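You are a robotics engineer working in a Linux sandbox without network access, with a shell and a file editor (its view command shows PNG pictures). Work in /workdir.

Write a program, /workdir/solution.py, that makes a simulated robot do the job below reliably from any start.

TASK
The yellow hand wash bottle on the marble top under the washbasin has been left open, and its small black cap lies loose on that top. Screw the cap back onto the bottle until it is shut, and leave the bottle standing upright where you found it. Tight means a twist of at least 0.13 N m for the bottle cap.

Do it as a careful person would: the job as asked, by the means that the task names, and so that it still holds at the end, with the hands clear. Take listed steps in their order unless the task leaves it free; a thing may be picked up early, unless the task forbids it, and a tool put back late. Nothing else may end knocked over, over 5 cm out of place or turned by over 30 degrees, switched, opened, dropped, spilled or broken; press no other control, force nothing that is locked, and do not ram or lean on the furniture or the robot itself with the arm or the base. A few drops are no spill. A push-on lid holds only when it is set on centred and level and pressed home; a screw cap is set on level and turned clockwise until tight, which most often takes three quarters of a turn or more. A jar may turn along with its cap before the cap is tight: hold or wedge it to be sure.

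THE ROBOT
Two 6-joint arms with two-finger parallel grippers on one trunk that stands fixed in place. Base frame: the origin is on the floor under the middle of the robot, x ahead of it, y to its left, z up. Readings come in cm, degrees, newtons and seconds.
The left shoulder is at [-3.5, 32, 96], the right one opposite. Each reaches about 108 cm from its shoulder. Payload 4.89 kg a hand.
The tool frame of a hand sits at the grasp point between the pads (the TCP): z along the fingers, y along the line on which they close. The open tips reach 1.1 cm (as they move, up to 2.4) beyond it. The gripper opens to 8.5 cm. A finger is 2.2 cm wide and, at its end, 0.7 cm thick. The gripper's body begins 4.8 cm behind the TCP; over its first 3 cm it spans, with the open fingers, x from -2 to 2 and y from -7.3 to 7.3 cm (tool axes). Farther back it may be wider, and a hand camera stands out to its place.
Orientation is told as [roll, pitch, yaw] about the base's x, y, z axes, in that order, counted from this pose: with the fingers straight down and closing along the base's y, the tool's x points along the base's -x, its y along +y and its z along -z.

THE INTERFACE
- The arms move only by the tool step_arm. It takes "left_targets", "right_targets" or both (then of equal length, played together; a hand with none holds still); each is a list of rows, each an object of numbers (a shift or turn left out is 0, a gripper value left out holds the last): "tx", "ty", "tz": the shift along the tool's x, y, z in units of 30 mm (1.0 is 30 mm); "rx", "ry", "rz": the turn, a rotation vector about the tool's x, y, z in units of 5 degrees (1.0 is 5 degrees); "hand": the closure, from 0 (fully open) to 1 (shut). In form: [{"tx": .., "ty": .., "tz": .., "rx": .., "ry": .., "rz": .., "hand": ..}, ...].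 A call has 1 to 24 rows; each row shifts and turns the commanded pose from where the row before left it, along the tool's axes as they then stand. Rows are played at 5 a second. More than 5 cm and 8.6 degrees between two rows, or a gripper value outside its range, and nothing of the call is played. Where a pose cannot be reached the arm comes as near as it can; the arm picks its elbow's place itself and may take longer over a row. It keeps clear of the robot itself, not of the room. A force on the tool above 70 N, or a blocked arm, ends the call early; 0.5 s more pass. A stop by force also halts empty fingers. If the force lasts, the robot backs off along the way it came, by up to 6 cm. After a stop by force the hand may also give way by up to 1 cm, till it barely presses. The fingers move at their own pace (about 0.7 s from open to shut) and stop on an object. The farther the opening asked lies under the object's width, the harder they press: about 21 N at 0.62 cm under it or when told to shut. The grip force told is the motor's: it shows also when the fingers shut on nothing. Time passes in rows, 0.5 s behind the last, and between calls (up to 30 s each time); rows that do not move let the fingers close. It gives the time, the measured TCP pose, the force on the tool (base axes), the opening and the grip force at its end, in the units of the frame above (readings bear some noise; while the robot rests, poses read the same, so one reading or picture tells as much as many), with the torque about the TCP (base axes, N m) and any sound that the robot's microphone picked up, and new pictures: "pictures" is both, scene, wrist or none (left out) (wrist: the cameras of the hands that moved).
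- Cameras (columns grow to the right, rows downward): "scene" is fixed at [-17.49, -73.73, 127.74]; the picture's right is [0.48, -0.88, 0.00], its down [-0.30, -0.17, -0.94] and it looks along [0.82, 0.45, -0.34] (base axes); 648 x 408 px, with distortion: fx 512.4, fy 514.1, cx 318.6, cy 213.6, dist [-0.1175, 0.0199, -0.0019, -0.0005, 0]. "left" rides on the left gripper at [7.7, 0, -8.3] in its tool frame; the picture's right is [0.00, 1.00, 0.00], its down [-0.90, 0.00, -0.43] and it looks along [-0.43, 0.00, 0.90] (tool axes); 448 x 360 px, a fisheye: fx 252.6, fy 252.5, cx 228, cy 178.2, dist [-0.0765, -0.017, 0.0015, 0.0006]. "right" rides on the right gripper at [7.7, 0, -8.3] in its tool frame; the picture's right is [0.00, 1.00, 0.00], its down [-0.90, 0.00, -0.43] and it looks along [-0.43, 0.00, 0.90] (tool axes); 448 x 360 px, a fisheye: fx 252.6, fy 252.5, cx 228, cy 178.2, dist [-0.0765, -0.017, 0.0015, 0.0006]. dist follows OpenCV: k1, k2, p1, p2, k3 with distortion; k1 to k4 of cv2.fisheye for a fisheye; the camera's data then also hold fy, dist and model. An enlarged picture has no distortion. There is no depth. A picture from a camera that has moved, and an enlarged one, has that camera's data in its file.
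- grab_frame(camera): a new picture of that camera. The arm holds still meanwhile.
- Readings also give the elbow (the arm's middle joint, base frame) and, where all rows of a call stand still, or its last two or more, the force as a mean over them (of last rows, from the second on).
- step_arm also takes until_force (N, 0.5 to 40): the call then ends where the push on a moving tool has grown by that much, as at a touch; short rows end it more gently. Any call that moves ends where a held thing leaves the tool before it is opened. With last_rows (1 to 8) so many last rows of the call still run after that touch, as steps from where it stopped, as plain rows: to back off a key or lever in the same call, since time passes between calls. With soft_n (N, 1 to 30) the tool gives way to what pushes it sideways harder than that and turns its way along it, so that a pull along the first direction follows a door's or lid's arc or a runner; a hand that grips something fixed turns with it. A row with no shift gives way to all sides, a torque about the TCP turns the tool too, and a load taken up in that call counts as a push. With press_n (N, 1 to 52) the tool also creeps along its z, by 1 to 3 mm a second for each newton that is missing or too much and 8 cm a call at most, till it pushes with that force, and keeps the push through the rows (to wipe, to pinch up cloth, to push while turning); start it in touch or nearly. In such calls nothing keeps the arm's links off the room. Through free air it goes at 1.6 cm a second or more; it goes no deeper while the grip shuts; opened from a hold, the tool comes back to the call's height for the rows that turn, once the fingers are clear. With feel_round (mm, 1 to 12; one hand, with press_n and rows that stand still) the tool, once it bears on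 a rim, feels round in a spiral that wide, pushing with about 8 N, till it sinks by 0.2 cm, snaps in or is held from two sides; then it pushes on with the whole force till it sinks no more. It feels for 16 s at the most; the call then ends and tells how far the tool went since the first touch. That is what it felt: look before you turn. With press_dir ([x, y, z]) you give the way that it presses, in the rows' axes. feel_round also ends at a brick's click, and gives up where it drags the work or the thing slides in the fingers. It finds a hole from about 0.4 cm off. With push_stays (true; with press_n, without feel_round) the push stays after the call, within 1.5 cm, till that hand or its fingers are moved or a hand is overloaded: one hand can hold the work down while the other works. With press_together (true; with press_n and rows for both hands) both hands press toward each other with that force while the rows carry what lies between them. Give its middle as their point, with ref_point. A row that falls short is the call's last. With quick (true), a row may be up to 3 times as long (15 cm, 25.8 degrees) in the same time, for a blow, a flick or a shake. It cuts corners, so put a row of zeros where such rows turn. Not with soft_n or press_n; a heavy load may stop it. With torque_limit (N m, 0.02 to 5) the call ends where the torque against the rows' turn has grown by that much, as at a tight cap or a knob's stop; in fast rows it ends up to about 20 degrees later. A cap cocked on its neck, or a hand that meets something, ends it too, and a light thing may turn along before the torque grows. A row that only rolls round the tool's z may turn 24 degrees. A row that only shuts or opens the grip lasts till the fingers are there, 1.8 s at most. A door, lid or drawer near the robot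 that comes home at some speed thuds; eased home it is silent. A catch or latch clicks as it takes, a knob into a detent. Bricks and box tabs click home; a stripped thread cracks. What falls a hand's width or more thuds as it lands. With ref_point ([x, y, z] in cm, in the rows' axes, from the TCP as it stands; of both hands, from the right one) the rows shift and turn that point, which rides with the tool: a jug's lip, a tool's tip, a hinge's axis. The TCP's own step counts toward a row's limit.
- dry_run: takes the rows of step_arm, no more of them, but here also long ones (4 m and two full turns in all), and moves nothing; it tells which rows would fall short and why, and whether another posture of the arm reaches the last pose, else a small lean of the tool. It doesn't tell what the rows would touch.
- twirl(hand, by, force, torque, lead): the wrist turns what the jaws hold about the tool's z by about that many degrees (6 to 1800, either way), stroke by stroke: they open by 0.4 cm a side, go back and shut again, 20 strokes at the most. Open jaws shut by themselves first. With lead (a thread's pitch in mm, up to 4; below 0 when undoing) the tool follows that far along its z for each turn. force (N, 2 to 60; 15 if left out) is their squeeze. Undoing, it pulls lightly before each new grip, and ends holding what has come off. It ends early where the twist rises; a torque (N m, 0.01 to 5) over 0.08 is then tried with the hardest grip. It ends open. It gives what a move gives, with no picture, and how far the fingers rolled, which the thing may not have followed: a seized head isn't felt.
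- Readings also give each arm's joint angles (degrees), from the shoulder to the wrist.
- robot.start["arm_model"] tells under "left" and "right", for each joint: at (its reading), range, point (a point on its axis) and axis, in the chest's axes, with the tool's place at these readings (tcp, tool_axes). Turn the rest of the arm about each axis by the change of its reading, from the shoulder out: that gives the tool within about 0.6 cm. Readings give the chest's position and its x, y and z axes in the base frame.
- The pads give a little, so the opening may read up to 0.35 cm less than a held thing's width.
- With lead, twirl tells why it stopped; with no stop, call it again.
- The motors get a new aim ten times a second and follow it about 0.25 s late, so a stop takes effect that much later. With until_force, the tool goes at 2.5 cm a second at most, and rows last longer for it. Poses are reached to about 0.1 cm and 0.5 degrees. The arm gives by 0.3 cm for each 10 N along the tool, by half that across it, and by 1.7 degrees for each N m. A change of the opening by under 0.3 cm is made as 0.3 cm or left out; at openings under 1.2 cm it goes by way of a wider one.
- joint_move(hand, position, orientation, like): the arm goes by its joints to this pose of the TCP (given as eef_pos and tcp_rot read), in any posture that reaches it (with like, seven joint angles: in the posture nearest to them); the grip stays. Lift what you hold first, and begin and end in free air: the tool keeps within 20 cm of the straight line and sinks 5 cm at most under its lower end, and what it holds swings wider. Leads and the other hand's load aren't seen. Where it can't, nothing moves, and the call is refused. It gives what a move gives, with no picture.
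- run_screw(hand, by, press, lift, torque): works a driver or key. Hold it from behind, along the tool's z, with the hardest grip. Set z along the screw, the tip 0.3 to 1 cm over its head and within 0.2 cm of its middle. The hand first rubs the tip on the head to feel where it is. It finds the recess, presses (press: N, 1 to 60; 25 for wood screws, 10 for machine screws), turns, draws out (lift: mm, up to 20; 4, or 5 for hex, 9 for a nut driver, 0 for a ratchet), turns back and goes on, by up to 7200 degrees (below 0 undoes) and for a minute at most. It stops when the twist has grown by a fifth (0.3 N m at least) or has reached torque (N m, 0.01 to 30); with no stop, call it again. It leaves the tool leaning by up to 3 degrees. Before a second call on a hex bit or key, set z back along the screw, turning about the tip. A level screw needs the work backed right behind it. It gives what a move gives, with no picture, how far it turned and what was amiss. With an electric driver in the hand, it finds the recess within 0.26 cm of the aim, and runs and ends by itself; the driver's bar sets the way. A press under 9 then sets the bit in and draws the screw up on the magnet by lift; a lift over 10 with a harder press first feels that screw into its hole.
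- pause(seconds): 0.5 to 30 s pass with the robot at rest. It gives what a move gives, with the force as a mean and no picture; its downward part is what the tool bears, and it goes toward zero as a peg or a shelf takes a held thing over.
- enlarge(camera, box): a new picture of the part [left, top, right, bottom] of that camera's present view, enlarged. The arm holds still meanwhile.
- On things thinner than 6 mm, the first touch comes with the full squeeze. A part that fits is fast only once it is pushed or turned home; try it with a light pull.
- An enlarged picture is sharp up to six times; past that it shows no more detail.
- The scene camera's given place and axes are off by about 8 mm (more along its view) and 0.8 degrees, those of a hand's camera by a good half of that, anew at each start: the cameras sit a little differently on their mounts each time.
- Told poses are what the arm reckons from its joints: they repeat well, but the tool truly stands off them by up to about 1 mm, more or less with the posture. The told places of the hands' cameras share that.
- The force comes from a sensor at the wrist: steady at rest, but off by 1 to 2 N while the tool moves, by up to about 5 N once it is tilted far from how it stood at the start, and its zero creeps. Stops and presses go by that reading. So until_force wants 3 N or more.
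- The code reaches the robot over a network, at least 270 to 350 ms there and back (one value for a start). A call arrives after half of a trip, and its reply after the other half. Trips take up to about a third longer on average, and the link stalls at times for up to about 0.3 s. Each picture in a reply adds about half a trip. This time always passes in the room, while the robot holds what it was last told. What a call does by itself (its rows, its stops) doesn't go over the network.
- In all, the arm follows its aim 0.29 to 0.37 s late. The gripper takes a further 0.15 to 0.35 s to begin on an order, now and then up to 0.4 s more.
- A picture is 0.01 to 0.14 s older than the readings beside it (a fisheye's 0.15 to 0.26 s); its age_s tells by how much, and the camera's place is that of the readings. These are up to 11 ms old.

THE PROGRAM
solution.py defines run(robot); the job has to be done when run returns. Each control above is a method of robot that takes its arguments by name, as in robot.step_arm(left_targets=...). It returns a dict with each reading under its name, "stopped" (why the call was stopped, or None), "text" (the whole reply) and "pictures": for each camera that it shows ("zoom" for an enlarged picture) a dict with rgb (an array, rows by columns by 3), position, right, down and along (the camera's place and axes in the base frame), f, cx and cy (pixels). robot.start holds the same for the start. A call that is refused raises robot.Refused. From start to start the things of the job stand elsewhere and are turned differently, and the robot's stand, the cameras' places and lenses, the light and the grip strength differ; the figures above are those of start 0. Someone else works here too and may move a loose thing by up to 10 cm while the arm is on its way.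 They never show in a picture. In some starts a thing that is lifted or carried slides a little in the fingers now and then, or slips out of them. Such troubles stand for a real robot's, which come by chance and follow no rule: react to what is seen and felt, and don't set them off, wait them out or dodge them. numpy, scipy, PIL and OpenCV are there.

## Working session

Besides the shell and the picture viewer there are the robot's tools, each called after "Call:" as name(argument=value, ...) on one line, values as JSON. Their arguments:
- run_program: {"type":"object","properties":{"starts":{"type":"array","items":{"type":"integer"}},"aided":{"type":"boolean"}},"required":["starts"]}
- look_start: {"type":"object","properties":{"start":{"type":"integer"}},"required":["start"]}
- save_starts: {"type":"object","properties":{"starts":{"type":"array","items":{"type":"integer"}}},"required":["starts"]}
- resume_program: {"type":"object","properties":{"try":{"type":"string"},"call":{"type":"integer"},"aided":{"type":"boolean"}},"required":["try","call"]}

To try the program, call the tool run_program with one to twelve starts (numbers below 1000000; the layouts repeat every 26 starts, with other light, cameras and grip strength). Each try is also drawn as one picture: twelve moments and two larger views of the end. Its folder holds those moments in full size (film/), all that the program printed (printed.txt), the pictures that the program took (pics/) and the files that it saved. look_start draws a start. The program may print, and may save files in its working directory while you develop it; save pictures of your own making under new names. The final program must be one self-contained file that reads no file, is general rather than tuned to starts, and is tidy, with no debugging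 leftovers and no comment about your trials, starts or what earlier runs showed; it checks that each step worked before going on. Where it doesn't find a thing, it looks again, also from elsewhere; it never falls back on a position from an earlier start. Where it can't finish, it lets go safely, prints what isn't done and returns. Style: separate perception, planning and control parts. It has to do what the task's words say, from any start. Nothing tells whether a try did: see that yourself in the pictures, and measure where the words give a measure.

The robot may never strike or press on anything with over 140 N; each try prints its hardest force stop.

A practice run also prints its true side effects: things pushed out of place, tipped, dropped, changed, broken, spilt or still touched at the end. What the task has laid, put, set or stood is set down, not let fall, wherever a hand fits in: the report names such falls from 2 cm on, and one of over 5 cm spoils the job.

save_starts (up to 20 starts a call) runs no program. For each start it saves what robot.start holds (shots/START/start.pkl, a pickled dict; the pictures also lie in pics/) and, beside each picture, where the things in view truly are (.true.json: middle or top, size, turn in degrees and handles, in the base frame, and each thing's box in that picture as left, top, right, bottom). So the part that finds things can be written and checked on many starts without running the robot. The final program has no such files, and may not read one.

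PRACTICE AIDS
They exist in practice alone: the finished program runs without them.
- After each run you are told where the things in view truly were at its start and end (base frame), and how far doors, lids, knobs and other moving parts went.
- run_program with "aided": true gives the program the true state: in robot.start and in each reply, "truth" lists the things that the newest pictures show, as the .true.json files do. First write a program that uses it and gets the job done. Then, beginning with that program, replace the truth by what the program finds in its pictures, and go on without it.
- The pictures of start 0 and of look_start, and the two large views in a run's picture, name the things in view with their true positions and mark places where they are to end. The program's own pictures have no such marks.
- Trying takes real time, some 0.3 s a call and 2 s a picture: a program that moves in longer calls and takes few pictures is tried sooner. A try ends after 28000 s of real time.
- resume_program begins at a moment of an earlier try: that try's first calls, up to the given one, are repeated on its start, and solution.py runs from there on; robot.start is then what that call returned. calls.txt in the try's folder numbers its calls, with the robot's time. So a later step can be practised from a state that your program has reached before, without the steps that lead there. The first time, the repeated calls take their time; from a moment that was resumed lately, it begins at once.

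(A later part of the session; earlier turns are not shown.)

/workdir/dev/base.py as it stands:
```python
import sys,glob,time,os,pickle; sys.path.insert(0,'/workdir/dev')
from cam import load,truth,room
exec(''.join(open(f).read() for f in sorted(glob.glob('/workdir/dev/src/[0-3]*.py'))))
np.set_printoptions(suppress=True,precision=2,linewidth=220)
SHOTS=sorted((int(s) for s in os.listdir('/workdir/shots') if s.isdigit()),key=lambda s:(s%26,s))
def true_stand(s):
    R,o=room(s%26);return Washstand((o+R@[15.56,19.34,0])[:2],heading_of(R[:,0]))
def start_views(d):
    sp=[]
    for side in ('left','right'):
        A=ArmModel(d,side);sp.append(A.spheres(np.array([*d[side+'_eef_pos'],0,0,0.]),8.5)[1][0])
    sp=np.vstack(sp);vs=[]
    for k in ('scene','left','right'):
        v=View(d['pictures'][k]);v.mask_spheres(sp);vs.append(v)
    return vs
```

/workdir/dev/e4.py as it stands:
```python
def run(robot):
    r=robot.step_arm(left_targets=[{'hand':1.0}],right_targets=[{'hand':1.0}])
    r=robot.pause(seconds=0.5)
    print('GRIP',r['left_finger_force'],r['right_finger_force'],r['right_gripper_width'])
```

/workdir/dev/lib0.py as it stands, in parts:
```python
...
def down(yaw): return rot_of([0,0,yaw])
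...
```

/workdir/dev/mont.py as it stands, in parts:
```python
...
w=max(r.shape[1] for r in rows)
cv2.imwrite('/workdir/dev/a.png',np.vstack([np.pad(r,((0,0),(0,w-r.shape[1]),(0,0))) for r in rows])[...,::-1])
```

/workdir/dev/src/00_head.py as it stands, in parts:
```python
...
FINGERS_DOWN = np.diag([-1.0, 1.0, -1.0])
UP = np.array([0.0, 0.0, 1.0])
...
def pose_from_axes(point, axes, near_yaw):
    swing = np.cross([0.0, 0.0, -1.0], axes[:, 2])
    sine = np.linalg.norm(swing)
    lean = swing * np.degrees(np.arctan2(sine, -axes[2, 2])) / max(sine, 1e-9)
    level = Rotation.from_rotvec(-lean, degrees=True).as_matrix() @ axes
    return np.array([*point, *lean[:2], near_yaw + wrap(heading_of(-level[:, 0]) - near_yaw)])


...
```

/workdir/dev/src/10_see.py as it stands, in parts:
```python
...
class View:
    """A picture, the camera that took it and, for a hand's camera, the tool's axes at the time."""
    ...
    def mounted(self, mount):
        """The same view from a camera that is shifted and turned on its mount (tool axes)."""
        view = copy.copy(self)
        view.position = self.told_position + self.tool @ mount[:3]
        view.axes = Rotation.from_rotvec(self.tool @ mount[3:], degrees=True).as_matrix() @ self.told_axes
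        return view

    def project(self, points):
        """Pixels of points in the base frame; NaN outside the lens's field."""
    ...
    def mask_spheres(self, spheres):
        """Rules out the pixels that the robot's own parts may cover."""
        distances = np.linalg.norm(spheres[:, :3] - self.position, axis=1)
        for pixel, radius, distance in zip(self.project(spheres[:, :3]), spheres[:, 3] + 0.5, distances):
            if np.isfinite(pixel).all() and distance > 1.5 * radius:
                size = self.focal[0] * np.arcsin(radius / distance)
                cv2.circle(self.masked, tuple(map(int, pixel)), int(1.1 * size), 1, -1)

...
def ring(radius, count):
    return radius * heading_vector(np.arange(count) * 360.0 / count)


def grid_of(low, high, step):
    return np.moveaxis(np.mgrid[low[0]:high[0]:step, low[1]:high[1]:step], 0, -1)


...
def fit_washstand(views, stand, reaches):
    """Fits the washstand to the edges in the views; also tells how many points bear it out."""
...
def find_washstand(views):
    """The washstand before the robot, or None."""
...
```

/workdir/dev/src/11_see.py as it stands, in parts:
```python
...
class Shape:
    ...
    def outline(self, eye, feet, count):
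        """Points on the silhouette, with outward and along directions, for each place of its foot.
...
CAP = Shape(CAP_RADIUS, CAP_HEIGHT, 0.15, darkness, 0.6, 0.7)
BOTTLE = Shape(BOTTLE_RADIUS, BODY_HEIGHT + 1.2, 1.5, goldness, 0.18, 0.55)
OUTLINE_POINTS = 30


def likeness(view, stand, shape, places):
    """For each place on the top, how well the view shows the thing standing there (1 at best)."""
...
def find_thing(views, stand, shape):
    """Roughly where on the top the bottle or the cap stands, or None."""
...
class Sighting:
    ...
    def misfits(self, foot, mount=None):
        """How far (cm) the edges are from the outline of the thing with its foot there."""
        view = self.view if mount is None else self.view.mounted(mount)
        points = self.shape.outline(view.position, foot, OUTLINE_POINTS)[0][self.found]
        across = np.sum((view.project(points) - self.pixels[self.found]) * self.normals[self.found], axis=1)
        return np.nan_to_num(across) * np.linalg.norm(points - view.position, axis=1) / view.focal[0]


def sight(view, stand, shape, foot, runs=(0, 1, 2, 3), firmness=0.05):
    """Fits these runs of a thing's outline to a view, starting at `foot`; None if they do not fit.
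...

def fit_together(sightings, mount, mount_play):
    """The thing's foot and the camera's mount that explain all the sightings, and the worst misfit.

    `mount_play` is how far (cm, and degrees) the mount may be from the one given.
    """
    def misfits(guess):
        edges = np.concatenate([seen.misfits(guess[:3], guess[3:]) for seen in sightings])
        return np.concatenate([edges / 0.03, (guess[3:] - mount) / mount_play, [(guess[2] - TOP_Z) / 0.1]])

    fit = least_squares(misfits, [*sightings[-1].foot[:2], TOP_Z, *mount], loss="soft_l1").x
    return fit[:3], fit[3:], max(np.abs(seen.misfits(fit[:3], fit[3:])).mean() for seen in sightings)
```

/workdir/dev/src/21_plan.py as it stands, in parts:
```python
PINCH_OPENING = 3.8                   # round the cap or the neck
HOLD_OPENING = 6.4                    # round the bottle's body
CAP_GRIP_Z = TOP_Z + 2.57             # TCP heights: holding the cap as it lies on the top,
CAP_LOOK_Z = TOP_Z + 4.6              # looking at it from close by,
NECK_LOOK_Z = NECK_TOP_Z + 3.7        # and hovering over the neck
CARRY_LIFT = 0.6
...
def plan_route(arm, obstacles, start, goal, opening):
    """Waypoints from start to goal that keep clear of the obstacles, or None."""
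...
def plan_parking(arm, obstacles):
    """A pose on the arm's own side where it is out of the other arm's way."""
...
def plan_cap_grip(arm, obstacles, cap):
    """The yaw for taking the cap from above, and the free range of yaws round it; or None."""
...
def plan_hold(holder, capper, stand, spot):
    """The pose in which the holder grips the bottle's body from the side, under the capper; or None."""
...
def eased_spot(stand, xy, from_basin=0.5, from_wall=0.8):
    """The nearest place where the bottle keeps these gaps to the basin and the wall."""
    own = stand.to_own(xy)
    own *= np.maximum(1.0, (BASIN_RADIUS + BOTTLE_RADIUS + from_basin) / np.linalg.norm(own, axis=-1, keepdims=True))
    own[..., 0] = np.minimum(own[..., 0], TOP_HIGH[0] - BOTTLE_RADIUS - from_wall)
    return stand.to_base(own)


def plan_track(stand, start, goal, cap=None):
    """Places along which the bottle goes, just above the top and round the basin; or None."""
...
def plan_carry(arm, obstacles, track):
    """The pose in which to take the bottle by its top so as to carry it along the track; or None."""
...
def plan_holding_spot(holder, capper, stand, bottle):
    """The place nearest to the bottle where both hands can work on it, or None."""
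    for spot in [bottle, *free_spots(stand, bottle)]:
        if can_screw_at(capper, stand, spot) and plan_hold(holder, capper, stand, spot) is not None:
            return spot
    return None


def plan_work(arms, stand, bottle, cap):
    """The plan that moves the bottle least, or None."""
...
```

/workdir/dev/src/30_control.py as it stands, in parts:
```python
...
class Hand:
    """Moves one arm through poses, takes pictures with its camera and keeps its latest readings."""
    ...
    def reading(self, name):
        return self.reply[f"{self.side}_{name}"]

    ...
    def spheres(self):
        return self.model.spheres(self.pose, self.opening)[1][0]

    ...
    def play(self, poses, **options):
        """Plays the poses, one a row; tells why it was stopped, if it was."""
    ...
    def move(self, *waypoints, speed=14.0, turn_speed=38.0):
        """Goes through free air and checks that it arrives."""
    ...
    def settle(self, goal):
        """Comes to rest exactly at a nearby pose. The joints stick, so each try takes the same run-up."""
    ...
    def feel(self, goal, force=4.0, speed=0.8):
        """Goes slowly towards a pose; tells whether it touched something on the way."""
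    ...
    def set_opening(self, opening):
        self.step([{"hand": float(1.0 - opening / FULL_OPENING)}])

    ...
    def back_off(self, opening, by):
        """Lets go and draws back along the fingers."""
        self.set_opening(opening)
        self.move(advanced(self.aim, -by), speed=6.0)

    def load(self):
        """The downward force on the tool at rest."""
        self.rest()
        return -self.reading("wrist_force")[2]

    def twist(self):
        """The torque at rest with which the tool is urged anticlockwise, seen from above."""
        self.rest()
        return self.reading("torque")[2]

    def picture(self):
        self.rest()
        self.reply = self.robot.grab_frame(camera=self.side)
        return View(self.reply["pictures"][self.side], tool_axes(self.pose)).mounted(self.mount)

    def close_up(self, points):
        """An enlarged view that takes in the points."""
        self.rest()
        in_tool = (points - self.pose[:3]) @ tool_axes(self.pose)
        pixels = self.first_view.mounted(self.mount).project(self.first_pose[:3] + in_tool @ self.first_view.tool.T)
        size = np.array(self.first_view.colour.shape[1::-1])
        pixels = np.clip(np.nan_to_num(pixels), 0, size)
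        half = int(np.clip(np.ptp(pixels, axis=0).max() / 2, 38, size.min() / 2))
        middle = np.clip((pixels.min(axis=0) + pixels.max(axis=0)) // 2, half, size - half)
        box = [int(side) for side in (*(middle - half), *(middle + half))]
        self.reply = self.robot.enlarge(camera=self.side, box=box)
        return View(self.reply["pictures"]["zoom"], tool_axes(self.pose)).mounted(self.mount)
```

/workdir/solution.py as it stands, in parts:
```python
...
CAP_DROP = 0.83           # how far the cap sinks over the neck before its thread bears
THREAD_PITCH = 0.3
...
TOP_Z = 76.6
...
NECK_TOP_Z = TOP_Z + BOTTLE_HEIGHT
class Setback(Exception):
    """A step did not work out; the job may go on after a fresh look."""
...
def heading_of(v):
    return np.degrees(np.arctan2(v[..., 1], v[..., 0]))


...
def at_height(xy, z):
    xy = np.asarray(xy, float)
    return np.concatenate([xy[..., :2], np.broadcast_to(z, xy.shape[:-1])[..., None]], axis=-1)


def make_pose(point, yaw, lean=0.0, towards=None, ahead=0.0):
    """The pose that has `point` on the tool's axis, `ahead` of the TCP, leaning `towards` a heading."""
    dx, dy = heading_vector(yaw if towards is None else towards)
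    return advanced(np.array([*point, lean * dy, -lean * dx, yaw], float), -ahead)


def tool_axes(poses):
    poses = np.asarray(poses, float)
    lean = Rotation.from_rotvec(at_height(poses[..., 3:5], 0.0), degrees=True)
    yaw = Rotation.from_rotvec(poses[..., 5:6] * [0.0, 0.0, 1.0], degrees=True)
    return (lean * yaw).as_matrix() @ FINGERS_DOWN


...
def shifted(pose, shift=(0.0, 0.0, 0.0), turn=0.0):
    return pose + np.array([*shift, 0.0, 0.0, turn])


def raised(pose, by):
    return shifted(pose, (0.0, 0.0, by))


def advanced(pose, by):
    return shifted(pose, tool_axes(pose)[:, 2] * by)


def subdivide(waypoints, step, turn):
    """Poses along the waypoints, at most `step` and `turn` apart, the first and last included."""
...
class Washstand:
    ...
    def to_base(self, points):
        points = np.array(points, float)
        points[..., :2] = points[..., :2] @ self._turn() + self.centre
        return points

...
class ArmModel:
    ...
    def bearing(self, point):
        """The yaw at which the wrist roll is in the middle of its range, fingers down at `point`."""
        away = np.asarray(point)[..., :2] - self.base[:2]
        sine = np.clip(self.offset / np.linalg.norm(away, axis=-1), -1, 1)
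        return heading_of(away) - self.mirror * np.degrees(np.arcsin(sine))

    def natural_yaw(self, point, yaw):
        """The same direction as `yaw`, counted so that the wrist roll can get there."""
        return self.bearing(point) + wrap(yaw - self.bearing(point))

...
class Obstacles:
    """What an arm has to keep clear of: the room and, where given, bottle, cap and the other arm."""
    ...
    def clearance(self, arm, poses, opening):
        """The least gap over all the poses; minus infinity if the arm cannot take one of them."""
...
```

```bash
cd /workdir; cat >> dev/src/21_plan.py <<'EOF'

def survey_poses(stand):
    """Poses from which a hand's camera overlooks the top: both strips beside the basin and the front."""
    views = [([-14, -23, 108], 0, 15), ([-24, -4, 110], 0, 0), ([-14, 23, 108], 0, 15),
             ([-4, -27, 106], 40, 20), ([-20, -16, 104], -30, 0), ([-20, 16, 104], 30, 0)]
    return [make_pose(stand.to_base(point), stand.yaw + yaw, lean) for point, yaw, lean in views]


def bottle_viewing_yaws(arm, stand, bottle):
    """Three yaws, far apart, at which the camera looks down the bottle without the basin in between."""
    middle = heading_of(stand.centre - bottle)
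    yaws = [arm.natural_yaw(bottle, middle + turn) for turn in (-75.0, 0.0, 75.0)]
    return sorted(np.clip(yaws, arm.bearing(bottle) - 160.0, arm.bearing(bottle) + 160.0))


def peck_offsets():
    """Where to try the cap, in the tool's x and y: the middle first, then rings of growing size."""
    rings = [ring(radius, count) for radius, count in ((0.11, 6), (0.22, 12))]
    return np.vstack([np.zeros(2), *(sorted(offsets, key=lambda xy: abs(xy[1])) for offsets in rings)])


EOF
cat > dev/src/40_job.py <<'EOF'
# ======================================================================================
# The job
# ======================================================================================

ATTEMPTS = 8
TIGHT_TORQUE = 0.17                   # accepted as tight, with room for the sensor's error
AIMED_TORQUE = 0.24
CAP_WIDTHS = (2.0, 2.7)
NECK_OR_CAP_WIDTHS = (1.6, 2.8)
BODY_WIDTHS = (4.3, 5.1)


class Job:
    """The steps of the job, and what is known about the washstand, the bottle and the cap."""

    def __init__(self, robot):
        self.robot = robot
        self.hands = {side: Hand(robot, side) for side in ("left", "right")}
        self.arms = {side: hand.model for side, hand in self.hands.items()}
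        self.capper = self.holder = None
        self.stand = self.bottle = self.cap = self.home = None
        self.views = [self.masked(View(picture)) for picture in robot.start["pictures"].values()]
        self.cap_is_on = self.cap_is_tight = self.bottle_is_home = False

    def do(self):
        """Works through the steps; after a setback it looks again and goes on from where things stand."""
        for _ in range(ATTEMPTS):
            try:
                self.survey()
                if not self.cap_is_on:
                    self.put_cap_on()
                if not self.cap_is_tight:
                    self.tighten()
                self.put_bottle_back()
                break
            except (Setback, self.robot.Refused) as setback:
                print(f"Setback: {setback}.")
                self.views = []

    # ---------------------------------------- looking

    def masked(self, view):
        view.mask_spheres(np.vstack([hand.spheres() for hand in self.hands.values()]))
        return view

    def fresh_views(self):
        scene = View(self.robot.grab_frame(camera="scene")["pictures"]["scene"])
        return [self.masked(view) for view in (scene, *(hand.picture() for hand in self.hands.values()))]

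    def survey(self):
        """Finds the washstand, the bottle and the loose cap, looking from elsewhere if need be."""
        views = self.views or self.fresh_views()
        self.stand = self.stand or find_washstand(views) or self.search_washstand(views)
        self.bottle = find_thing(views, self.stand, BOTTLE)
        self.cap = None if self.cap_is_on else find_thing(views, self.stand, CAP)
        lookouts = iter(survey_poses(self.stand))
        while self.bottle is None or (self.cap is None and not self.cap_is_on):
            pose = next(lookouts, None)
            if pose is None:
                raise Setback(f"the {'bottle' if self.bottle is None else 'cap'} is not to be seen on the top")
            self.look_from(pose)

    def search_washstand(self, views):
        """Turns the hands on the spot to look round."""
        for turn in (60.0, -120.0, 60.0):
            for hand in self.hands.values():
                hand.move(shifted(hand.aim, turn=turn))
            views = views + self.fresh_views()
            stand = find_washstand(views)
            if stand is not None:
                return stand
        raise Setback("the washstand is not to be seen")

    def look_from(self, pose):
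        """Looks at the top from this pose, with the nearer hand that can get there."""
        for hand in sorted(self.hands.values(), key=lambda hand: np.linalg.norm(hand.model.base - pose[:3])):
            if Obstacles(self.stand).clearance(hand.model, pose, hand.opening) > 1.5:
                self.park(self.other(hand))
                self.travel(hand, pose)
                return self.glance(hand)
        return False, False

    def glance(self, hand):
        """Brings the places of bottle and cap up to date from a hand's camera; tells which it saw."""
        view = self.masked(hand.picture())
        bottle = locate(view, self.stand, BOTTLE)
        cap = None if self.cap_is_on or hand.opening < CAP_WIDTHS[1] else locate(view, self.stand, CAP)
        if hand.calibrated and self.stand_is_rough:
            self.stand, self.stand_is_rough = fit_washstand([view], self.stand, (10.0, 6.0, 4.0))[0], False
        self.bottle = self.bottle if bottle is None else bottle
        self.cap = self.cap if cap is None else cap
        return bottle is not None, cap is not None

    def sight_closely(self, hand, shape, xy, runs=(0, 1, 2, 3)):
        """Fits a thing's outline to an enlarged view, or gives None."""
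        foot = at_height(xy, TOP_Z)
        margin = 0.6 if hand.calibrated else 1.6
        points, (outward, _) = shape.outline(hand.camera_position(), foot, 6)
        view = hand.close_up(points + margin * outward)
        nearby = xy + grid_of([-1.5 * margin] * 2, [1.5 * margin] * 2, margin / 5).reshape(-1, 2)
        scores = likeness(view, self.stand, shape, nearby)
        if scores.max() < 0.3:
            return None
        return sight(view, self.stand, shape, at_height(nearby[scores > scores.max() - 0.05].mean(axis=0), TOP_Z), runs)

    # ---------------------------------------- getting about

    def other(self, hand):
        return next(other for other in self.hands.values() if other is not hand)

    def obstacles(self, hand):
        return Obstacles(self.stand, self.bottle, self.cap, self.other(hand).spheres())

    def travel(self, hand, goal):
        route = plan_route(hand.model, self.obstacles(hand), hand.aim, goal, hand.opening)
        if route is None:
            raise Setback(f"there is no free way for the {hand.side} hand")
        hand.move(*route)

    def park(self, hand):
        pose = plan_parking(hand.model, Obstacles(self.stand))
        if pose is None:
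            raise Setback(f"there is no place to park the {hand.side} hand")
        if np.abs(pose - hand.aim).max() > 1.0:
            self.travel(hand, pose)

    # ---------------------------------------- setting the cap on

    def put_cap_on(self):
        """Brings the bottle within reach if it is not, takes the cap and sets it on the neck."""
        for _ in range(5):
            plan = plan_work(self.arms, self.stand, self.bottle, self.cap)
            if plan is None:
                self.look_from(survey_poses(self.stand)[0])
                continue
            self.capper, self.holder = self.hands[plan.capper], self.hands[plan.holder]
            self.park(self.holder)
            if not self.capper.calibrated:
                self.calibrate()
            elif plan.capping_spot is not self.bottle:
                self.carry_bottle(plan.capping_spot)
            elif self.pick_cap():
                return self.set_cap_on()
        raise Setback("no way was found to bring cap and bottle together")

    def hover_over_cap(self):
        """Goes high over the cap and looks at it and at the bottle."""
        hand = self.capper
        hand.set_opening(PINCH_OPENING)
        self.travel(hand, plan_overview(hand.model, self.stand, self.cap))
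        if not self.glance(hand)[1]:
            raise Setback("the cap is no longer where it was")

    def sight_cap(self, poses):
        """Sights the cap from each of the poses, which are given for a cap at the origin."""
        sightings = []
        for pose in poses:
            self.travel(self.capper, shifted(pose, at_height(self.cap, 0.0)))
            seen = self.sight_closely(self.capper, CAP, self.cap)
            if seen is None:
                raise Setback("the cap is no longer where it was")
            sightings.append(seen)
        return sightings

    def calibrate(self):
        """Finds how the capper's camera sits on its mount, by looking at the cap from all round."""
        hand = self.capper
        self.hover_over_cap()
        yaws = hand.model.bearing(self.cap) + np.array([-120.0, 0.0, 120.0])
        self.high_sightings = self.sight_cap([make_pose([0, 0, NECK_LOOK_Z], yaw) for yaw in yaws])
        foot, mount, misfit = fit_together(self.high_sightings, np.zeros(6), MOUNT_PLAY)
        if misfit > 0.05:
            raise Setback("the cap moved while it was looked at")
        hand.mount, hand.calibrated, self.stand_is_rough = mount, True, True
        self.cap = foot[:2]
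        self.hover_over_cap()

    def pick_cap(self):
        """Takes the cap from above, centred between the fingers; False if things have moved meanwhile."""
        hand = self.capper
        bottle, cap = self.bottle, self.cap
        self.hover_over_cap()
        if max(np.linalg.norm(self.bottle - bottle), np.linalg.norm(self.cap - cap)) > 1.0:
            return False
        grip = plan_cap_grip(hand.model, Obstacles(self.stand, self.bottle), self.cap)
        if grip is None:
            return False
        best, low, high = grip
        sightings = self.sight_cap([make_pose([0, 0, CAP_LOOK_Z], yaw) for yaw in (low, high, best)])
        foot, mount, misfit = fit_together(self.high_sightings + sightings, np.zeros(6), MOUNT_PLAY)
        print("cap", foot, mount, misfit)
        if misfit > 0.05:
            hand.calibrated = False
            return False
        hand.mount, self.cap = mount, foot[:2]
        hand.settle(make_pose([*self.cap, CAP_GRIP_Z + 1.7], best))
        if hand.feel(raised(hand.aim, -1.7), speed=1.5):
            hand.back_off(PINCH_OPENING, 3.0)
            raise Setback("the fingers met something on the way down to the cap")
        hand.grip(*CAP_WIDTHS)
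        self.cap_in_hand()
        self.cap = None
        return True

    def cap_in_hand(self):
        hand = self.capper
        foot = hand.pose[:3] - UP * (CAP_GRIP_Z - TOP_Z)
        points, (outward, _) = CAP.outline(hand.camera_position(), foot, 6)
        seen = sight(hand.close_up(points + 0.6 * outward), self.stand, CAP, foot, runs=(0, 2))
        print("in hand", None if seen is None else (seen.foot - hand.pose[:3]) @ tool_axes(hand.pose))

    def set_cap_on(self):
        hand = self.capper
        yaws = bottle_viewing_yaws(hand.model, self.stand, self.bottle)
        self.travel(hand, make_pose([*self.bottle, NECK_LOOK_Z], yaws[0]))
        if not self.glance(hand)[0]:
            raise Setback("the bottle is no longer where it was")
        sightings = []
        for yaw in yaws:
            self.travel(hand, make_pose([*self.bottle, NECK_LOOK_Z], yaw))
            sightings.append(self.sight_closely(hand, BOTTLE, self.bottle, runs=(1, 3)))
        sightings = [seen for seen in sightings if seen is not None]
        foot, mount, misfit = fit_together(sightings, hand.mount, MOUNT_PLAY / 20)
        print("bottle", len(sightings), foot, mount, misfit)
        self.bottle = foot[:2]
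        self.home = self.bottle if self.home is None else self.home
        self.cap_in_hand()
        rim_z = NECK_TOP_Z + CAP_GRIP_Z - TOP_Z
        for offset in peck_offsets():
            over = make_pose([*self.bottle, rim_z + 0.4], hand.aim[5])
            over = shifted(over, tool_axes(over)[:, :2] @ offset)
            hand.settle(over)
            touched = hand.feel(raised(hand.aim, -0.4 - CAP_DROP - 0.5))
            print("peck", offset, touched, hand.pose - over)
            if not touched:
                raise Setback("the cap did not meet the neck")
            if hand.pose[2] < rim_z - 0.6 * CAP_DROP:
                self.bottle, self.cap_is_on = hand.pose[:2], True
                return
            hand.move(raised(hand.aim, 0.5), speed=3.0)
        raise Setback("the cap did not drop over the neck")

    # ---------------------------------------- tightening

    def tighten(self):
        capper, holder = self.capper, self.holder
        start = capper.aim
        turn = min(180.0, start[5] - capper.model.bearing(self.bottle) + 150.0)
        capper.play(subdivide([start, shifted(start, (0, 0, -THREAD_PITCH * turn / 360), -turn)], 1.0, 8.0)[1:],
                    press_n=9.0)
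        print("started", turn, capper.pose - start, capper.reading("wrist_force"), capper.reading("torque"))
        spot = plan_holding_spot(holder.model, capper.model, self.stand, self.bottle)
        if spot is None:
            raise Setback("there is no place where both hands can work on the bottle")
        if spot is not self.bottle:
            self.haul(plan_track(self.stand, self.bottle, spot))
        hold = plan_hold(holder.model, capper.model, self.stand, self.bottle)
        holder.set_opening(HOLD_OPENING)
        self.travel(holder, advanced(hold, -7.0))
        try:
            if holder.feel(hold, force=6.0, speed=2.4):
                raise Setback("the holding hand met something on its way in")
            holder.grip(*BODY_WIDTHS)
            print("held", holder.reading("wrist_force"), holder.opening)
            capper.reply = self.robot.twirl(hand=capper.side, by=540.0, force=60.0, torque=0.2, lead=10 * THREAD_PITCH)
            print(capper.reply["text"][-400:], list(capper.reply))
            capper.aim = capper.pose
            self.prove_tight()
        finally:
            capper.back_off(PINCH_OPENING, 3.0)
            holder.back_off(HOLD_OPENING, 7.0)
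        self.park(holder)

    def prove_tight(self):
        capper = self.capper
        free = capper.twist()
        capper.grip(*CAP_WIDTHS)
        for _ in range(30):
            capper.play([shifted(capper.aim, turn=-1.0)])
            torque = capper.twist() - free
            print("torque", round(torque, 3), capper.pose[5])
            if torque >= AIMED_TORQUE:
                break
        if torque < TIGHT_TORQUE:
            raise Setback(f"the cap holds only {torque:.2f} N m")
        self.cap_is_tight = True

    # ---------------------------------------- moving the bottle

    def carry_bottle(self, goal):
        """Takes the bottle by its top and sets it down at another place."""
        hand = self.capper
        hand.set_opening(PINCH_OPENING)
        for _ in range(4):
            expected = self.bottle
            track = plan_track(self.stand, expected, goal, self.cap)
            grip = None if track is None else plan_carry(hand.model, Obstacles(self.stand, cap=self.cap), track)
            if grip is None:
                raise Setback("the bottle cannot be carried from where it stands")
            self.travel(hand, advanced(grip, -4.0))
            if not self.glance(hand)[0]:
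                raise Setback("the bottle is no longer where it was")
            if np.linalg.norm(self.bottle - expected) < 0.25:
                break
        else:
            raise Setback("the bottle does not stay in one place")
        self.home = self.bottle if self.home is None else self.home
        try:
            if hand.feel(grip, speed=2.4):
                raise Setback("the fingers met something on the way to the bottle")
            hand.grip(*NECK_OR_CAP_WIDTHS)
            self.haul(track)
        finally:
            hand.back_off(PINCH_OPENING, 4.0)

    def haul(self, track):
        """Lifts the gripped bottle a little, takes it along the track and sets it down."""
        hand = self.capper
        start = hand.aim
        print("load before", hand.load())
        hand.move(raised(start, CARRY_LIFT + 0.2), speed=2.0)
        print("load lifted", hand.load())
        try:
            hand.move(*(shifted(start, at_height(xy - track[0], CARRY_LIFT + 0.2)) for xy in track), speed=6.0)
            print("load carried", hand.load())
        finally:
            self.bottle = track[0] + (hand.pose - start)[:2]
            if hand.opening > NECK_OR_CAP_WIDTHS[0]:
                print("set down", hand.feel(raised(hand.aim, -CARRY_LIFT - 0.8), force=3.0), hand.pose - start)

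    def put_bottle_back(self):
        goal = eased_spot(self.stand, self.home)
        if np.linalg.norm(self.bottle - goal) > 1.0:
            self.carry_bottle(goal)
        self.glance(self.capper)
        print("home", self.home, self.bottle)
        self.bottle_is_home = True
        self.park(self.capper)


def run(robot):
    Job(robot).do()
EOF
python - <<'EOF'
p='/workdir/dev/src/11_see.py';s=open(p).read()
s=s.replace('''def fit_together(''','''def locate(view, stand, shape):
    """Where on the top one view shows the bottle or the cap, or None."""
    place = find_thing([view], stand, shape)
    seen = None if place is None else sight(view, stand, shape, at_height(place, TOP_Z), firmness=30.0)
    return place if seen is None else seen.foot[:2]


def fit_together(''')
s=s.replace("OUTLINE_POINTS = 30\n","OUTLINE_POINTS = 30\nMOUNT_PLAY = np.array([0.4, 0.4, 0.4, 0.4, 0.4, 0.4])\n")
open(p,'w').write(s)
p='/workdir/dev/src/21_plan.py';s=open(p).read()
s=s.replace('''def bottle_viewing_yaws(''','''def plan_overview(arm, stand, cap):
    """A pose high over the cap in which the camera looks along the strip beside the basin."""
    return make_pose([*cap, NECK_LOOK_Z + 3.0], arm.natural_yaw(cap, stand.yaw + 35.0))


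def bottle_viewing_yaws(''')
open(p,'w').write(s)
p='/workdir/dev/src/30_control.py';s=open(p).read()
s=s.replace('''    def picture(self):''','''    def camera_position(self):
        in_tool = (self.first_view.told_position - self.first_pose[:3]) @ self.first_view.tool + self.mount[:3]
        return self.pose[:3] + tool_axes(self.pose) @ in_tool

    def picture(self):''')
open(p,'w').write(s)
p='/workdir/dev/src/40_job.py';s=open(p).read()
s=s.replace("self.cap_is_on = self.cap_is_tight = self.bottle_is_home = False","self.cap_is_on = self.cap_is_tight = self.bottle_is_home = self.stand_is_rough = False")
open(p,'w').write(s)
EOF
cat > dev/logger.py <<'EOF'


# ---- development logging
import pickle, sys, traceback
np.set_printoptions(suppress=True, precision=3, linewidth=200)
class Logged:
    def __init__(s, robot):
        s.r = robot; s.start = robot.start; s.Refused = robot.Refused; s.log = [('start', {}, 'start', robot.start)]; s.last = {}
    def __getattr__(s, name):
        f = getattr(s.r, name)
        def call(**k):
            r = f(**k)
            fr = sys._getframe(1); names = []
            while fr and len(names) < 8:
                names.append(fr.f_code.co_name); fr = fr.f_back
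            s.log.append((name, k, '<'.join(names), r))
            for t in r.get('truth') or []:
                if 'bottle' in t['name']:
                    now = np.array([*t['centre'], t['tilt']]); old = s.last.get(t['name'])
                    if old is None or np.abs(now - old).max() > 0.25:
                        print('      TRUTH', len(s.log) - 1, r['time_s'], t['name'][-3:], t['centre'], t['yaw'], t['tilt'])
                    s.last[t['name']] = now
            if r.get('stopped') and 'until_force' not in k: print('      STOP', len(s.log) - 1, r['stopped'][:150])
            if r.get('sound'): print('      SOUND', len(s.log) - 1, r['sound'])
            return r
        return call
_run = run
def run(robot):
    L = Logged(robot)
    try: _run(L)
    except Exception: traceback.print_exc(file=sys.stdout)
    finally: pickle.dump(L.log, open('log.pkl', 'wb'))
EOF
cat > dev/build.sh <<'EOF'
#!/bin/sh
cd /workdir
if [ "$1" = final ]; then cat dev/src/[0-9]*.py > solution.py; else cat dev/src/[0-9]*.py dev/logger.py > solution.py; fi
python -c "import ast;ast.parse(open('solution.py').read())"; wc -l solution.py
EOF
chmod +x dev/build.sh; dev/build.sh; df -h /workdir | tail -1
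```

```text
1342 solution.py
/dev/vda        252G  1.7G   80G   3% /
```

Call:
run_program(starts=[1], aided=true)

```text
start 1: the program ran to its end; ended at 12 s after 5 calls; force stops 0; side effects: none; picture: runs/015_start1/film.png
truly, at the start (base frame, cm): hand wash bottle middle [76.3, 4.5, 85.0], turned 117.0 degrees; tap lever middle [91.0, 32.3, 107.1], turned to 0.0 degrees (shut 0.0, open 48.0); temperature knob middle [92.0, 32.3, 112.2], turned to 0.0 degrees (shut -45.0, open 45.0); bottle cap middle [60.0, 5.0, 77.3], turned 0.0 degrees
truly, at the end (base frame, cm): hand wash bottle middle [76.3, 4.5, 85.0], turned 117.0 degrees; bottle cap middle [60.0, 5.0, 77.3], turned 0.0 degrees; bar of soap middle [58.0, -57.0, 79.0], turned -90.0 degrees; soap dish middle [58.0, -57.0, 77.8], turned -90.0 degrees; tap lever middle [91.0, 32.3, 107.1], turned to 0.0 degrees (shut 0.0, open 48.0); basin plug middle [71.0, -53.0, 78.1], turned 0.0 degrees
truly, parts that move: tap lever turns from 0 (shut) to 48 (open) degrees: 0 at the start, 0 to 0 on the way, 0 at the end; temperature knob turns from -45 (shut) to 45 (open) degrees: 0 at the start, 0 to 0 on the way, 0 at the end
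      TRUTH 1 5.4 tle [76.3, 4.5, 85.0] 117.0 0
      TRUTH 1 5.4 cap [60.0, 5.0, 77.3] 0.0 0
Traceback (most recent call last):
  File "solution.py", line 1340, in run
    try: _run(L)
         ~~~~^^^
  File "solution.py", line 1310, in run
    Job(robot).do()
    ~~~~~~~~~~~~~^^
  File "solution.py", line 999, in do
    self.put_cap_on()
    ~~~~~~~~~~~~~~~^^
  File "solution.py", line 1107, in put_cap_on
    self.calibrate()
    ~~~~~~~~~~~~~~^^
  File "solution.py", line 1136, in calibrate
    self.hover_over_cap()
    ~~~~~~~~~~~~~~~~~~~^^
  File "solution.py", line 1119, in hover_over_cap
    if not self.glance(hand)[1]:
           ~~~~~~~~~~~^^^^^^
  File "solution.py", line 1053, in glance
    view = self.masked(hand.picture())
                       ~~~~~~~~~~~~^^
  File "solution.py", line 953, in picture
    return View(self.reply["pictures"][self.side], tool_axes(self.pose)).mounted(self.mount)
                                                             ^^^^^^^^^
  File "solution.py", line 859, in pose
    axes = Rotation.from_euler("xyz", self.reading("tcp_rot"), degrees=True).as_matrix() @ FINGERS_DOWN
                                      ~~~~~~~~~~~~^^^^^^^^^^^
  File "solution.py", line 855, in reading
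    return self.reply[f"{self.side}_{name}"]
           ~~~~~~~~~~^^^^^^^^^^^^^^^^^^^^^^^
KeyError: 'left_tcp_rot'
```

```bash
cd /workdir; wc -l dev/src/*; python - <<'EOF'
p='/workdir/dev/src/30_control.py';s=open(p).read()
s=s.replace('''        self.reply = self.robot.grab_frame(camera=self.side)
        return View(self.reply["pictures"][self.side], tool_axes(self.pose)).mounted(self.mount)''','''        picture = self.robot.grab_frame(camera=self.side)["pictures"][self.side]
        return View(picture, tool_axes(self.pose)).mounted(self.mount)''')
s=s.replace('''        self.reply = self.robot.enlarge(camera=self.side, box=box)
        return View(self.reply["pictures"]["zoom"], tool_axes(self.pose)).mounted(self.mount)''','''        picture = self.robot.enlarge(camera=self.side, box=box)["pictures"]["zoom"]
        return View(picture, tool_axes(self.pose)).mounted(self.mount)''')
open(p,'w').write(s)
EOF
sed -i "s/r\['time_s'\]/r.get('time_s')/" dev/logger.py; dev/build.sh
```

```text
  165 dev/src/00_head.py
  200 dev/src/10_see.py
  128 dev/src/11_see.py
  138 dev/src/20_plan.py
  205 dev/src/21_plan.py
  132 dev/src/30_control.py
  342 dev/src/40_job.py
 1310 total
1342 solution.py
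```

Call:
run_program(starts=[1], aided=true)

```text
start 1: the program ran to its end; ended at 145 s after 100 calls; force stops 0; side effects: none; picture: runs/016_start1/film.png
truly, at the start (base frame, cm): hand wash bottle middle [76.3, 4.5, 85.0], turned 117.0 degrees; tap lever middle [91.0, 32.3, 107.1], turned to 0.0 degrees (shut 0.0, open 48.0); temperature knob middle [92.0, 32.3, 112.2], turned to 0.0 degrees (shut -45.0, open 45.0); bottle cap middle [60.0, 5.0, 77.3], turned 0.0 degrees
truly, at the end (base frame, cm): hand wash bottle middle [76.3, 4.5, 85.0], turned 117.0 degrees; bottle cap middle [60.0, 5.0, 77.3], turned 0.0 degrees; bar of soap middle [58.0, -57.0, 79.0], turned -90.0 degrees; soap dish middle [58.0, -57.0, 77.8], turned -90.0 degrees; tap lever middle [91.0, 32.3, 107.1], turned to 0.0 degrees (shut 0.0, open 48.0); basin plug middle [71.0, -53.0, 78.1], turned 0.0 degrees
truly, parts that move: tap lever turns from 0 (shut) to 48 (open) degrees: 0 at the start, 0 to 0 on the way, 0 at the end; temperature knob turns from -45 (shut) to 45 (open) degrees: 0 at the start, 0 to 0 on the way, 0 at the end; vanity drawer slides from 0 (shut) to 300 (open) mm: 0 at the start, 0 to 0 on the way, 0 at the end
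      TRUTH 1 5.2 tle [76.3, 4.5, 85.0] 117.0 0
      TRUTH 1 5.2 cap [60.0, 5.0, 77.3] 0.0 0
cap [57.215 10.61  75.124] [ -0.011 -11.07   32.555  57.547 -62.768   2.61 ] 0.0
Setback: the fingers met something on the way down to the cap.
Setback: the cap is no longer where it was.
Setback: the cap is no longer where it was.
Setback: the cap is no longer where it was.
Setback: the cap is no longer where it was.
Setback: the cap is no longer where it was.
Setback: the cap is no longer where it was.
Setback: the cap is no longer where it was.
```

```bash
cd /workdir; cat >> dev/base.py <<'EOF'
def readlog(run):
    d=sorted(glob.glob('/workdir/runs/%s*'%run))[-1]
    return pickle.load(open(d+'/log.pkl','rb'))
def shots_of(log):
    """(index, caller, side, picture, pose, opening, truth dict)"""
    out=[];last=log[0][3];tr={}
    for i,(name,k,who,r) in enumerate(log):
        if 'left_tcp_rot' in r: last=r
        for t in r.get('truth') or []:
            if 'bottle' in t['name']: tr={**tr,('cap' if 'cap' in t['name'] else 'bottle'):t}
        if name in('grab_frame','enlarge'):
            side=k['camera'];p=r['pictures']['zoom' if name=='enlarge' else side]
            if side=='scene': out.append(dict(i=i,who=who,side=side,p=p,view=View(p),truth=tr,name=name));continue
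            ax=Rotation.from_euler('xyz',last[side+'_tcp_rot'],degrees=True).as_matrix()@FINGERS_DOWN
            pose=pose_from_axes(last[side+'_eef_pos'],ax,0.)
            out.append(dict(i=i,who=who,side=side,p=p,pose=pose,opening=last[side+'_gripper_width'],view=View(p,ax),truth=tr,name=name))
    return out
def montage(ims,path='/workdir/dev/a.png',cols=4,h=320):
    ims=[cv2.resize(i,(int(i.shape[1]*h/i.shape[0]),h),interpolation=cv2.INTER_AREA) for i in ims]
    rows=[np.hstack(ims[i:i+cols]) for i in range(0,len(ims),cols)]
    w=max(r.shape[1] for r in rows)
    cv2.imwrite(path,np.vstack([np.pad(r,((0,0),(0,w-r.shape[1]),(0,0))) for r in rows])[...,::-1])
def label(im,text):
    im=im.copy();cv2.putText(im,text,(4,20),0,0.65,(255,0,0),2);return im
def draw(im,pts,col,r=1):
    for u in pts:
        if np.isfinite(u).all(): cv2.circle(im,(int(u[0]*16),int(u[1]*16)),16*r,col,-1,cv2.LINE_AA,4)
    return im
EOF
cat > dev/pics.py <<'EOF'
exec(open('/workdir/dev/base.py').read())
S=shots_of(readlog(sys.argv[1]))
a,b=(int(sys.argv[2]),int(sys.argv[3])) if len(sys.argv)>2 else (0,10**6)
S=[s for s in S if a<=s['i']<=b][:20]
montage([label(s['p']['rgb'],'%d %s'%(s['i'],s['who'].split('<')[2][:14])) for s in S],cols=5 if len(S)>12 else 4,h=270 if len(S)>12 else 320)
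EOF
python dev/pics.py 016 0 60
```

```text
(no output)
```

View /workdir/dev/a.png

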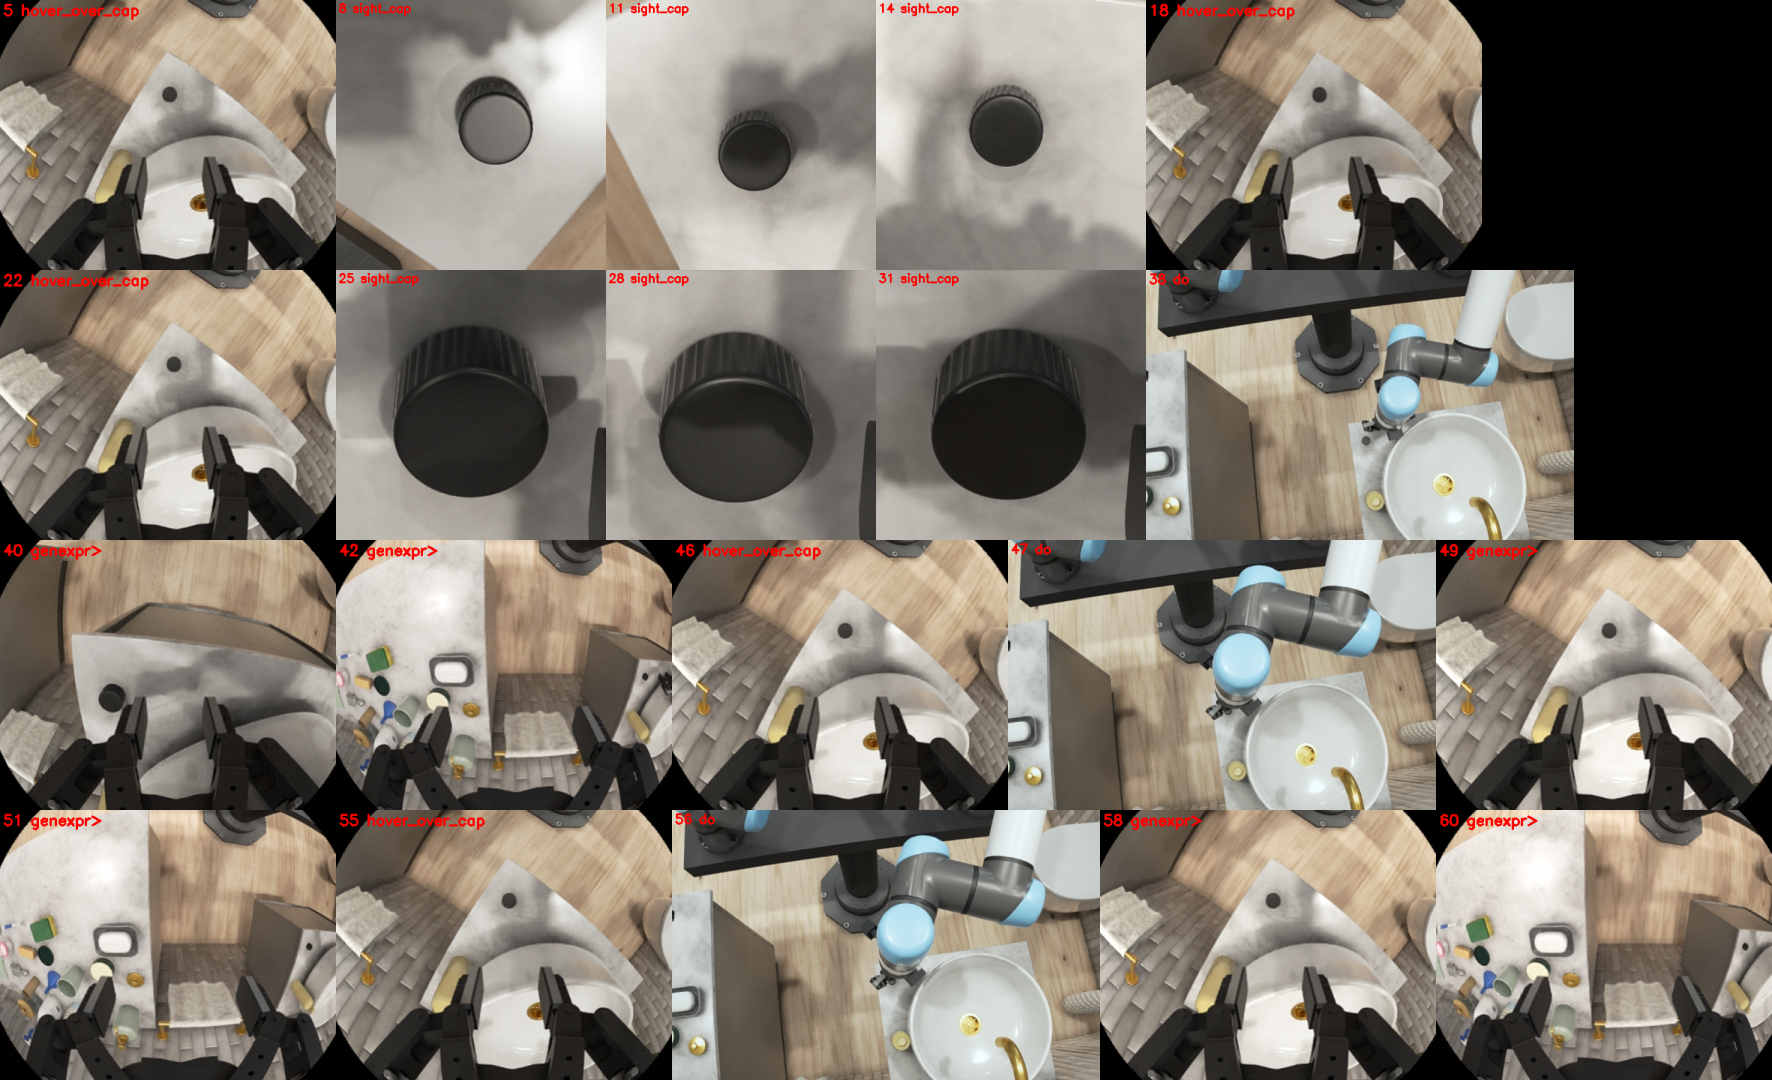

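```bash
cd /workdir; python - <<'EOF'
p='/workdir/dev/src/11_see.py';s=open(p).read()
s=s.replace("return np.nan_to_num(across) * np","return np.nan_to_num(across, nan=1e3) * np")
s=s.replace('''loss="soft_l1").x''','''loss="soft_l1",
                        x_scale=0.1).x''')
open(p,'w').write(s)
EOF
cat > dev/tcap.py <<'EOF'
exec(open('/workdir/dev/base.py').read())
for run in sys.argv[1:]:
    log=readlog(run);S=shots_of(log);n=int(sorted(glob.glob('/workdir/runs/%s*'%run))[-1].split('start')[1]);st=true_stand(n)
    C=[s for s in S if 'sight_cap' in s['who']][:6];ims=[];sg=[]
    for s in C:
        v=s['view'];xy=np.array(s['truth']['cap']['centre'][:2])
        nearby=xy+grid_of([-2,-2],[2,2],.15).reshape(-1,2);sc=likeness(v,st,CAP,nearby)
        seen=sight(v,st,CAP,at_height(nearby[sc>sc.max()-.05].mean(0),TOP_Z));sg.append(seen)
        print(s['i'],s['pose'],'like %.2f'%sc.max(),seen.foot,seen.found.reshape(4,-1).sum(1),'%.4f'%np.abs(seen.misfits(seen.foot)).mean())
        im=cv2.resize(s['p']['rgb'],None,fx=2,fy=2);im=(255*(im/255.)**.6).astype(np.uint8)
        draw(im,v.project(CAP.outline(v.position,seen.foot,30)[0])*2+.5,(0,255,0),2);draw(im,seen.pixels[seen.found]*2+.5,(255,0,0),2);draw(im,seen.pixels[~seen.found]*2+.5,(0,0,255),2);ims.append(im)
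    np.set_printoptions(precision=3)
    t=time.time()
    print(fit_together(sg[:3],np.zeros(6),MOUNT_PLAY));f,m,e=fit_together(sg,np.zeros(6),MOUNT_PLAY);print(f,m,e,time.time()-t)
    print([np.abs(s.misfits(f,m)).mean().round(4) for s in sg])
    montage(ims,cols=3,h=600)
EOF
python dev/tcap.py 016
```

```text
8 [  59.42    5.04   97.27    0.02    0.14 -142.8 ] like 0.83 [60.37  4.74 76.58] [ 9 30 30 30] 0.0112
11 [ 59.46   5.03  97.28  -0.08  -0.18 -22.9 ] like 1.00 [59.94  5.4  76.45] [12 30 30 30] 0.0116
14 [59.45  5.04 97.28  0.04 -0.3  97.2 ] like 1.00 [59.54  4.64 76.58] [20 30 30 30] 0.0111
25 [ 59.97   4.77  81.31   0.16  -0.12 -37.7 ] like 1.00 [60.12  5.2  76.72] [19 24 30 26] 0.0143
28 [59.98  4.77 81.3   0.14  0.02 52.1 ] like 1.00 [59.68  5.1  76.74] [21 16 30 30] 0.0159
31 [59.99  4.77 81.31  0.02 -0.2   7.1 ] like 1.00 [59.8   5.21 76.87] [30 27 30 30] 0.0105
(array([59.935,  4.935, 76.608]), array([-0.068, -0.264, -0.031,  0.291, -0.313,  0.13 ]), np.float64(0.013604204028379458))
[59.937  4.941 76.625] [ 0.154 -0.245  0.232  0.436 -0.885 -0.283] 0.017964076118236545 0.18338274955749512
[np.float64(0.0141), np.float64(0.0163), np.float64(0.0157), np.float64(0.018), np.float64(0.0174), np.float64(0.0173)]
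```

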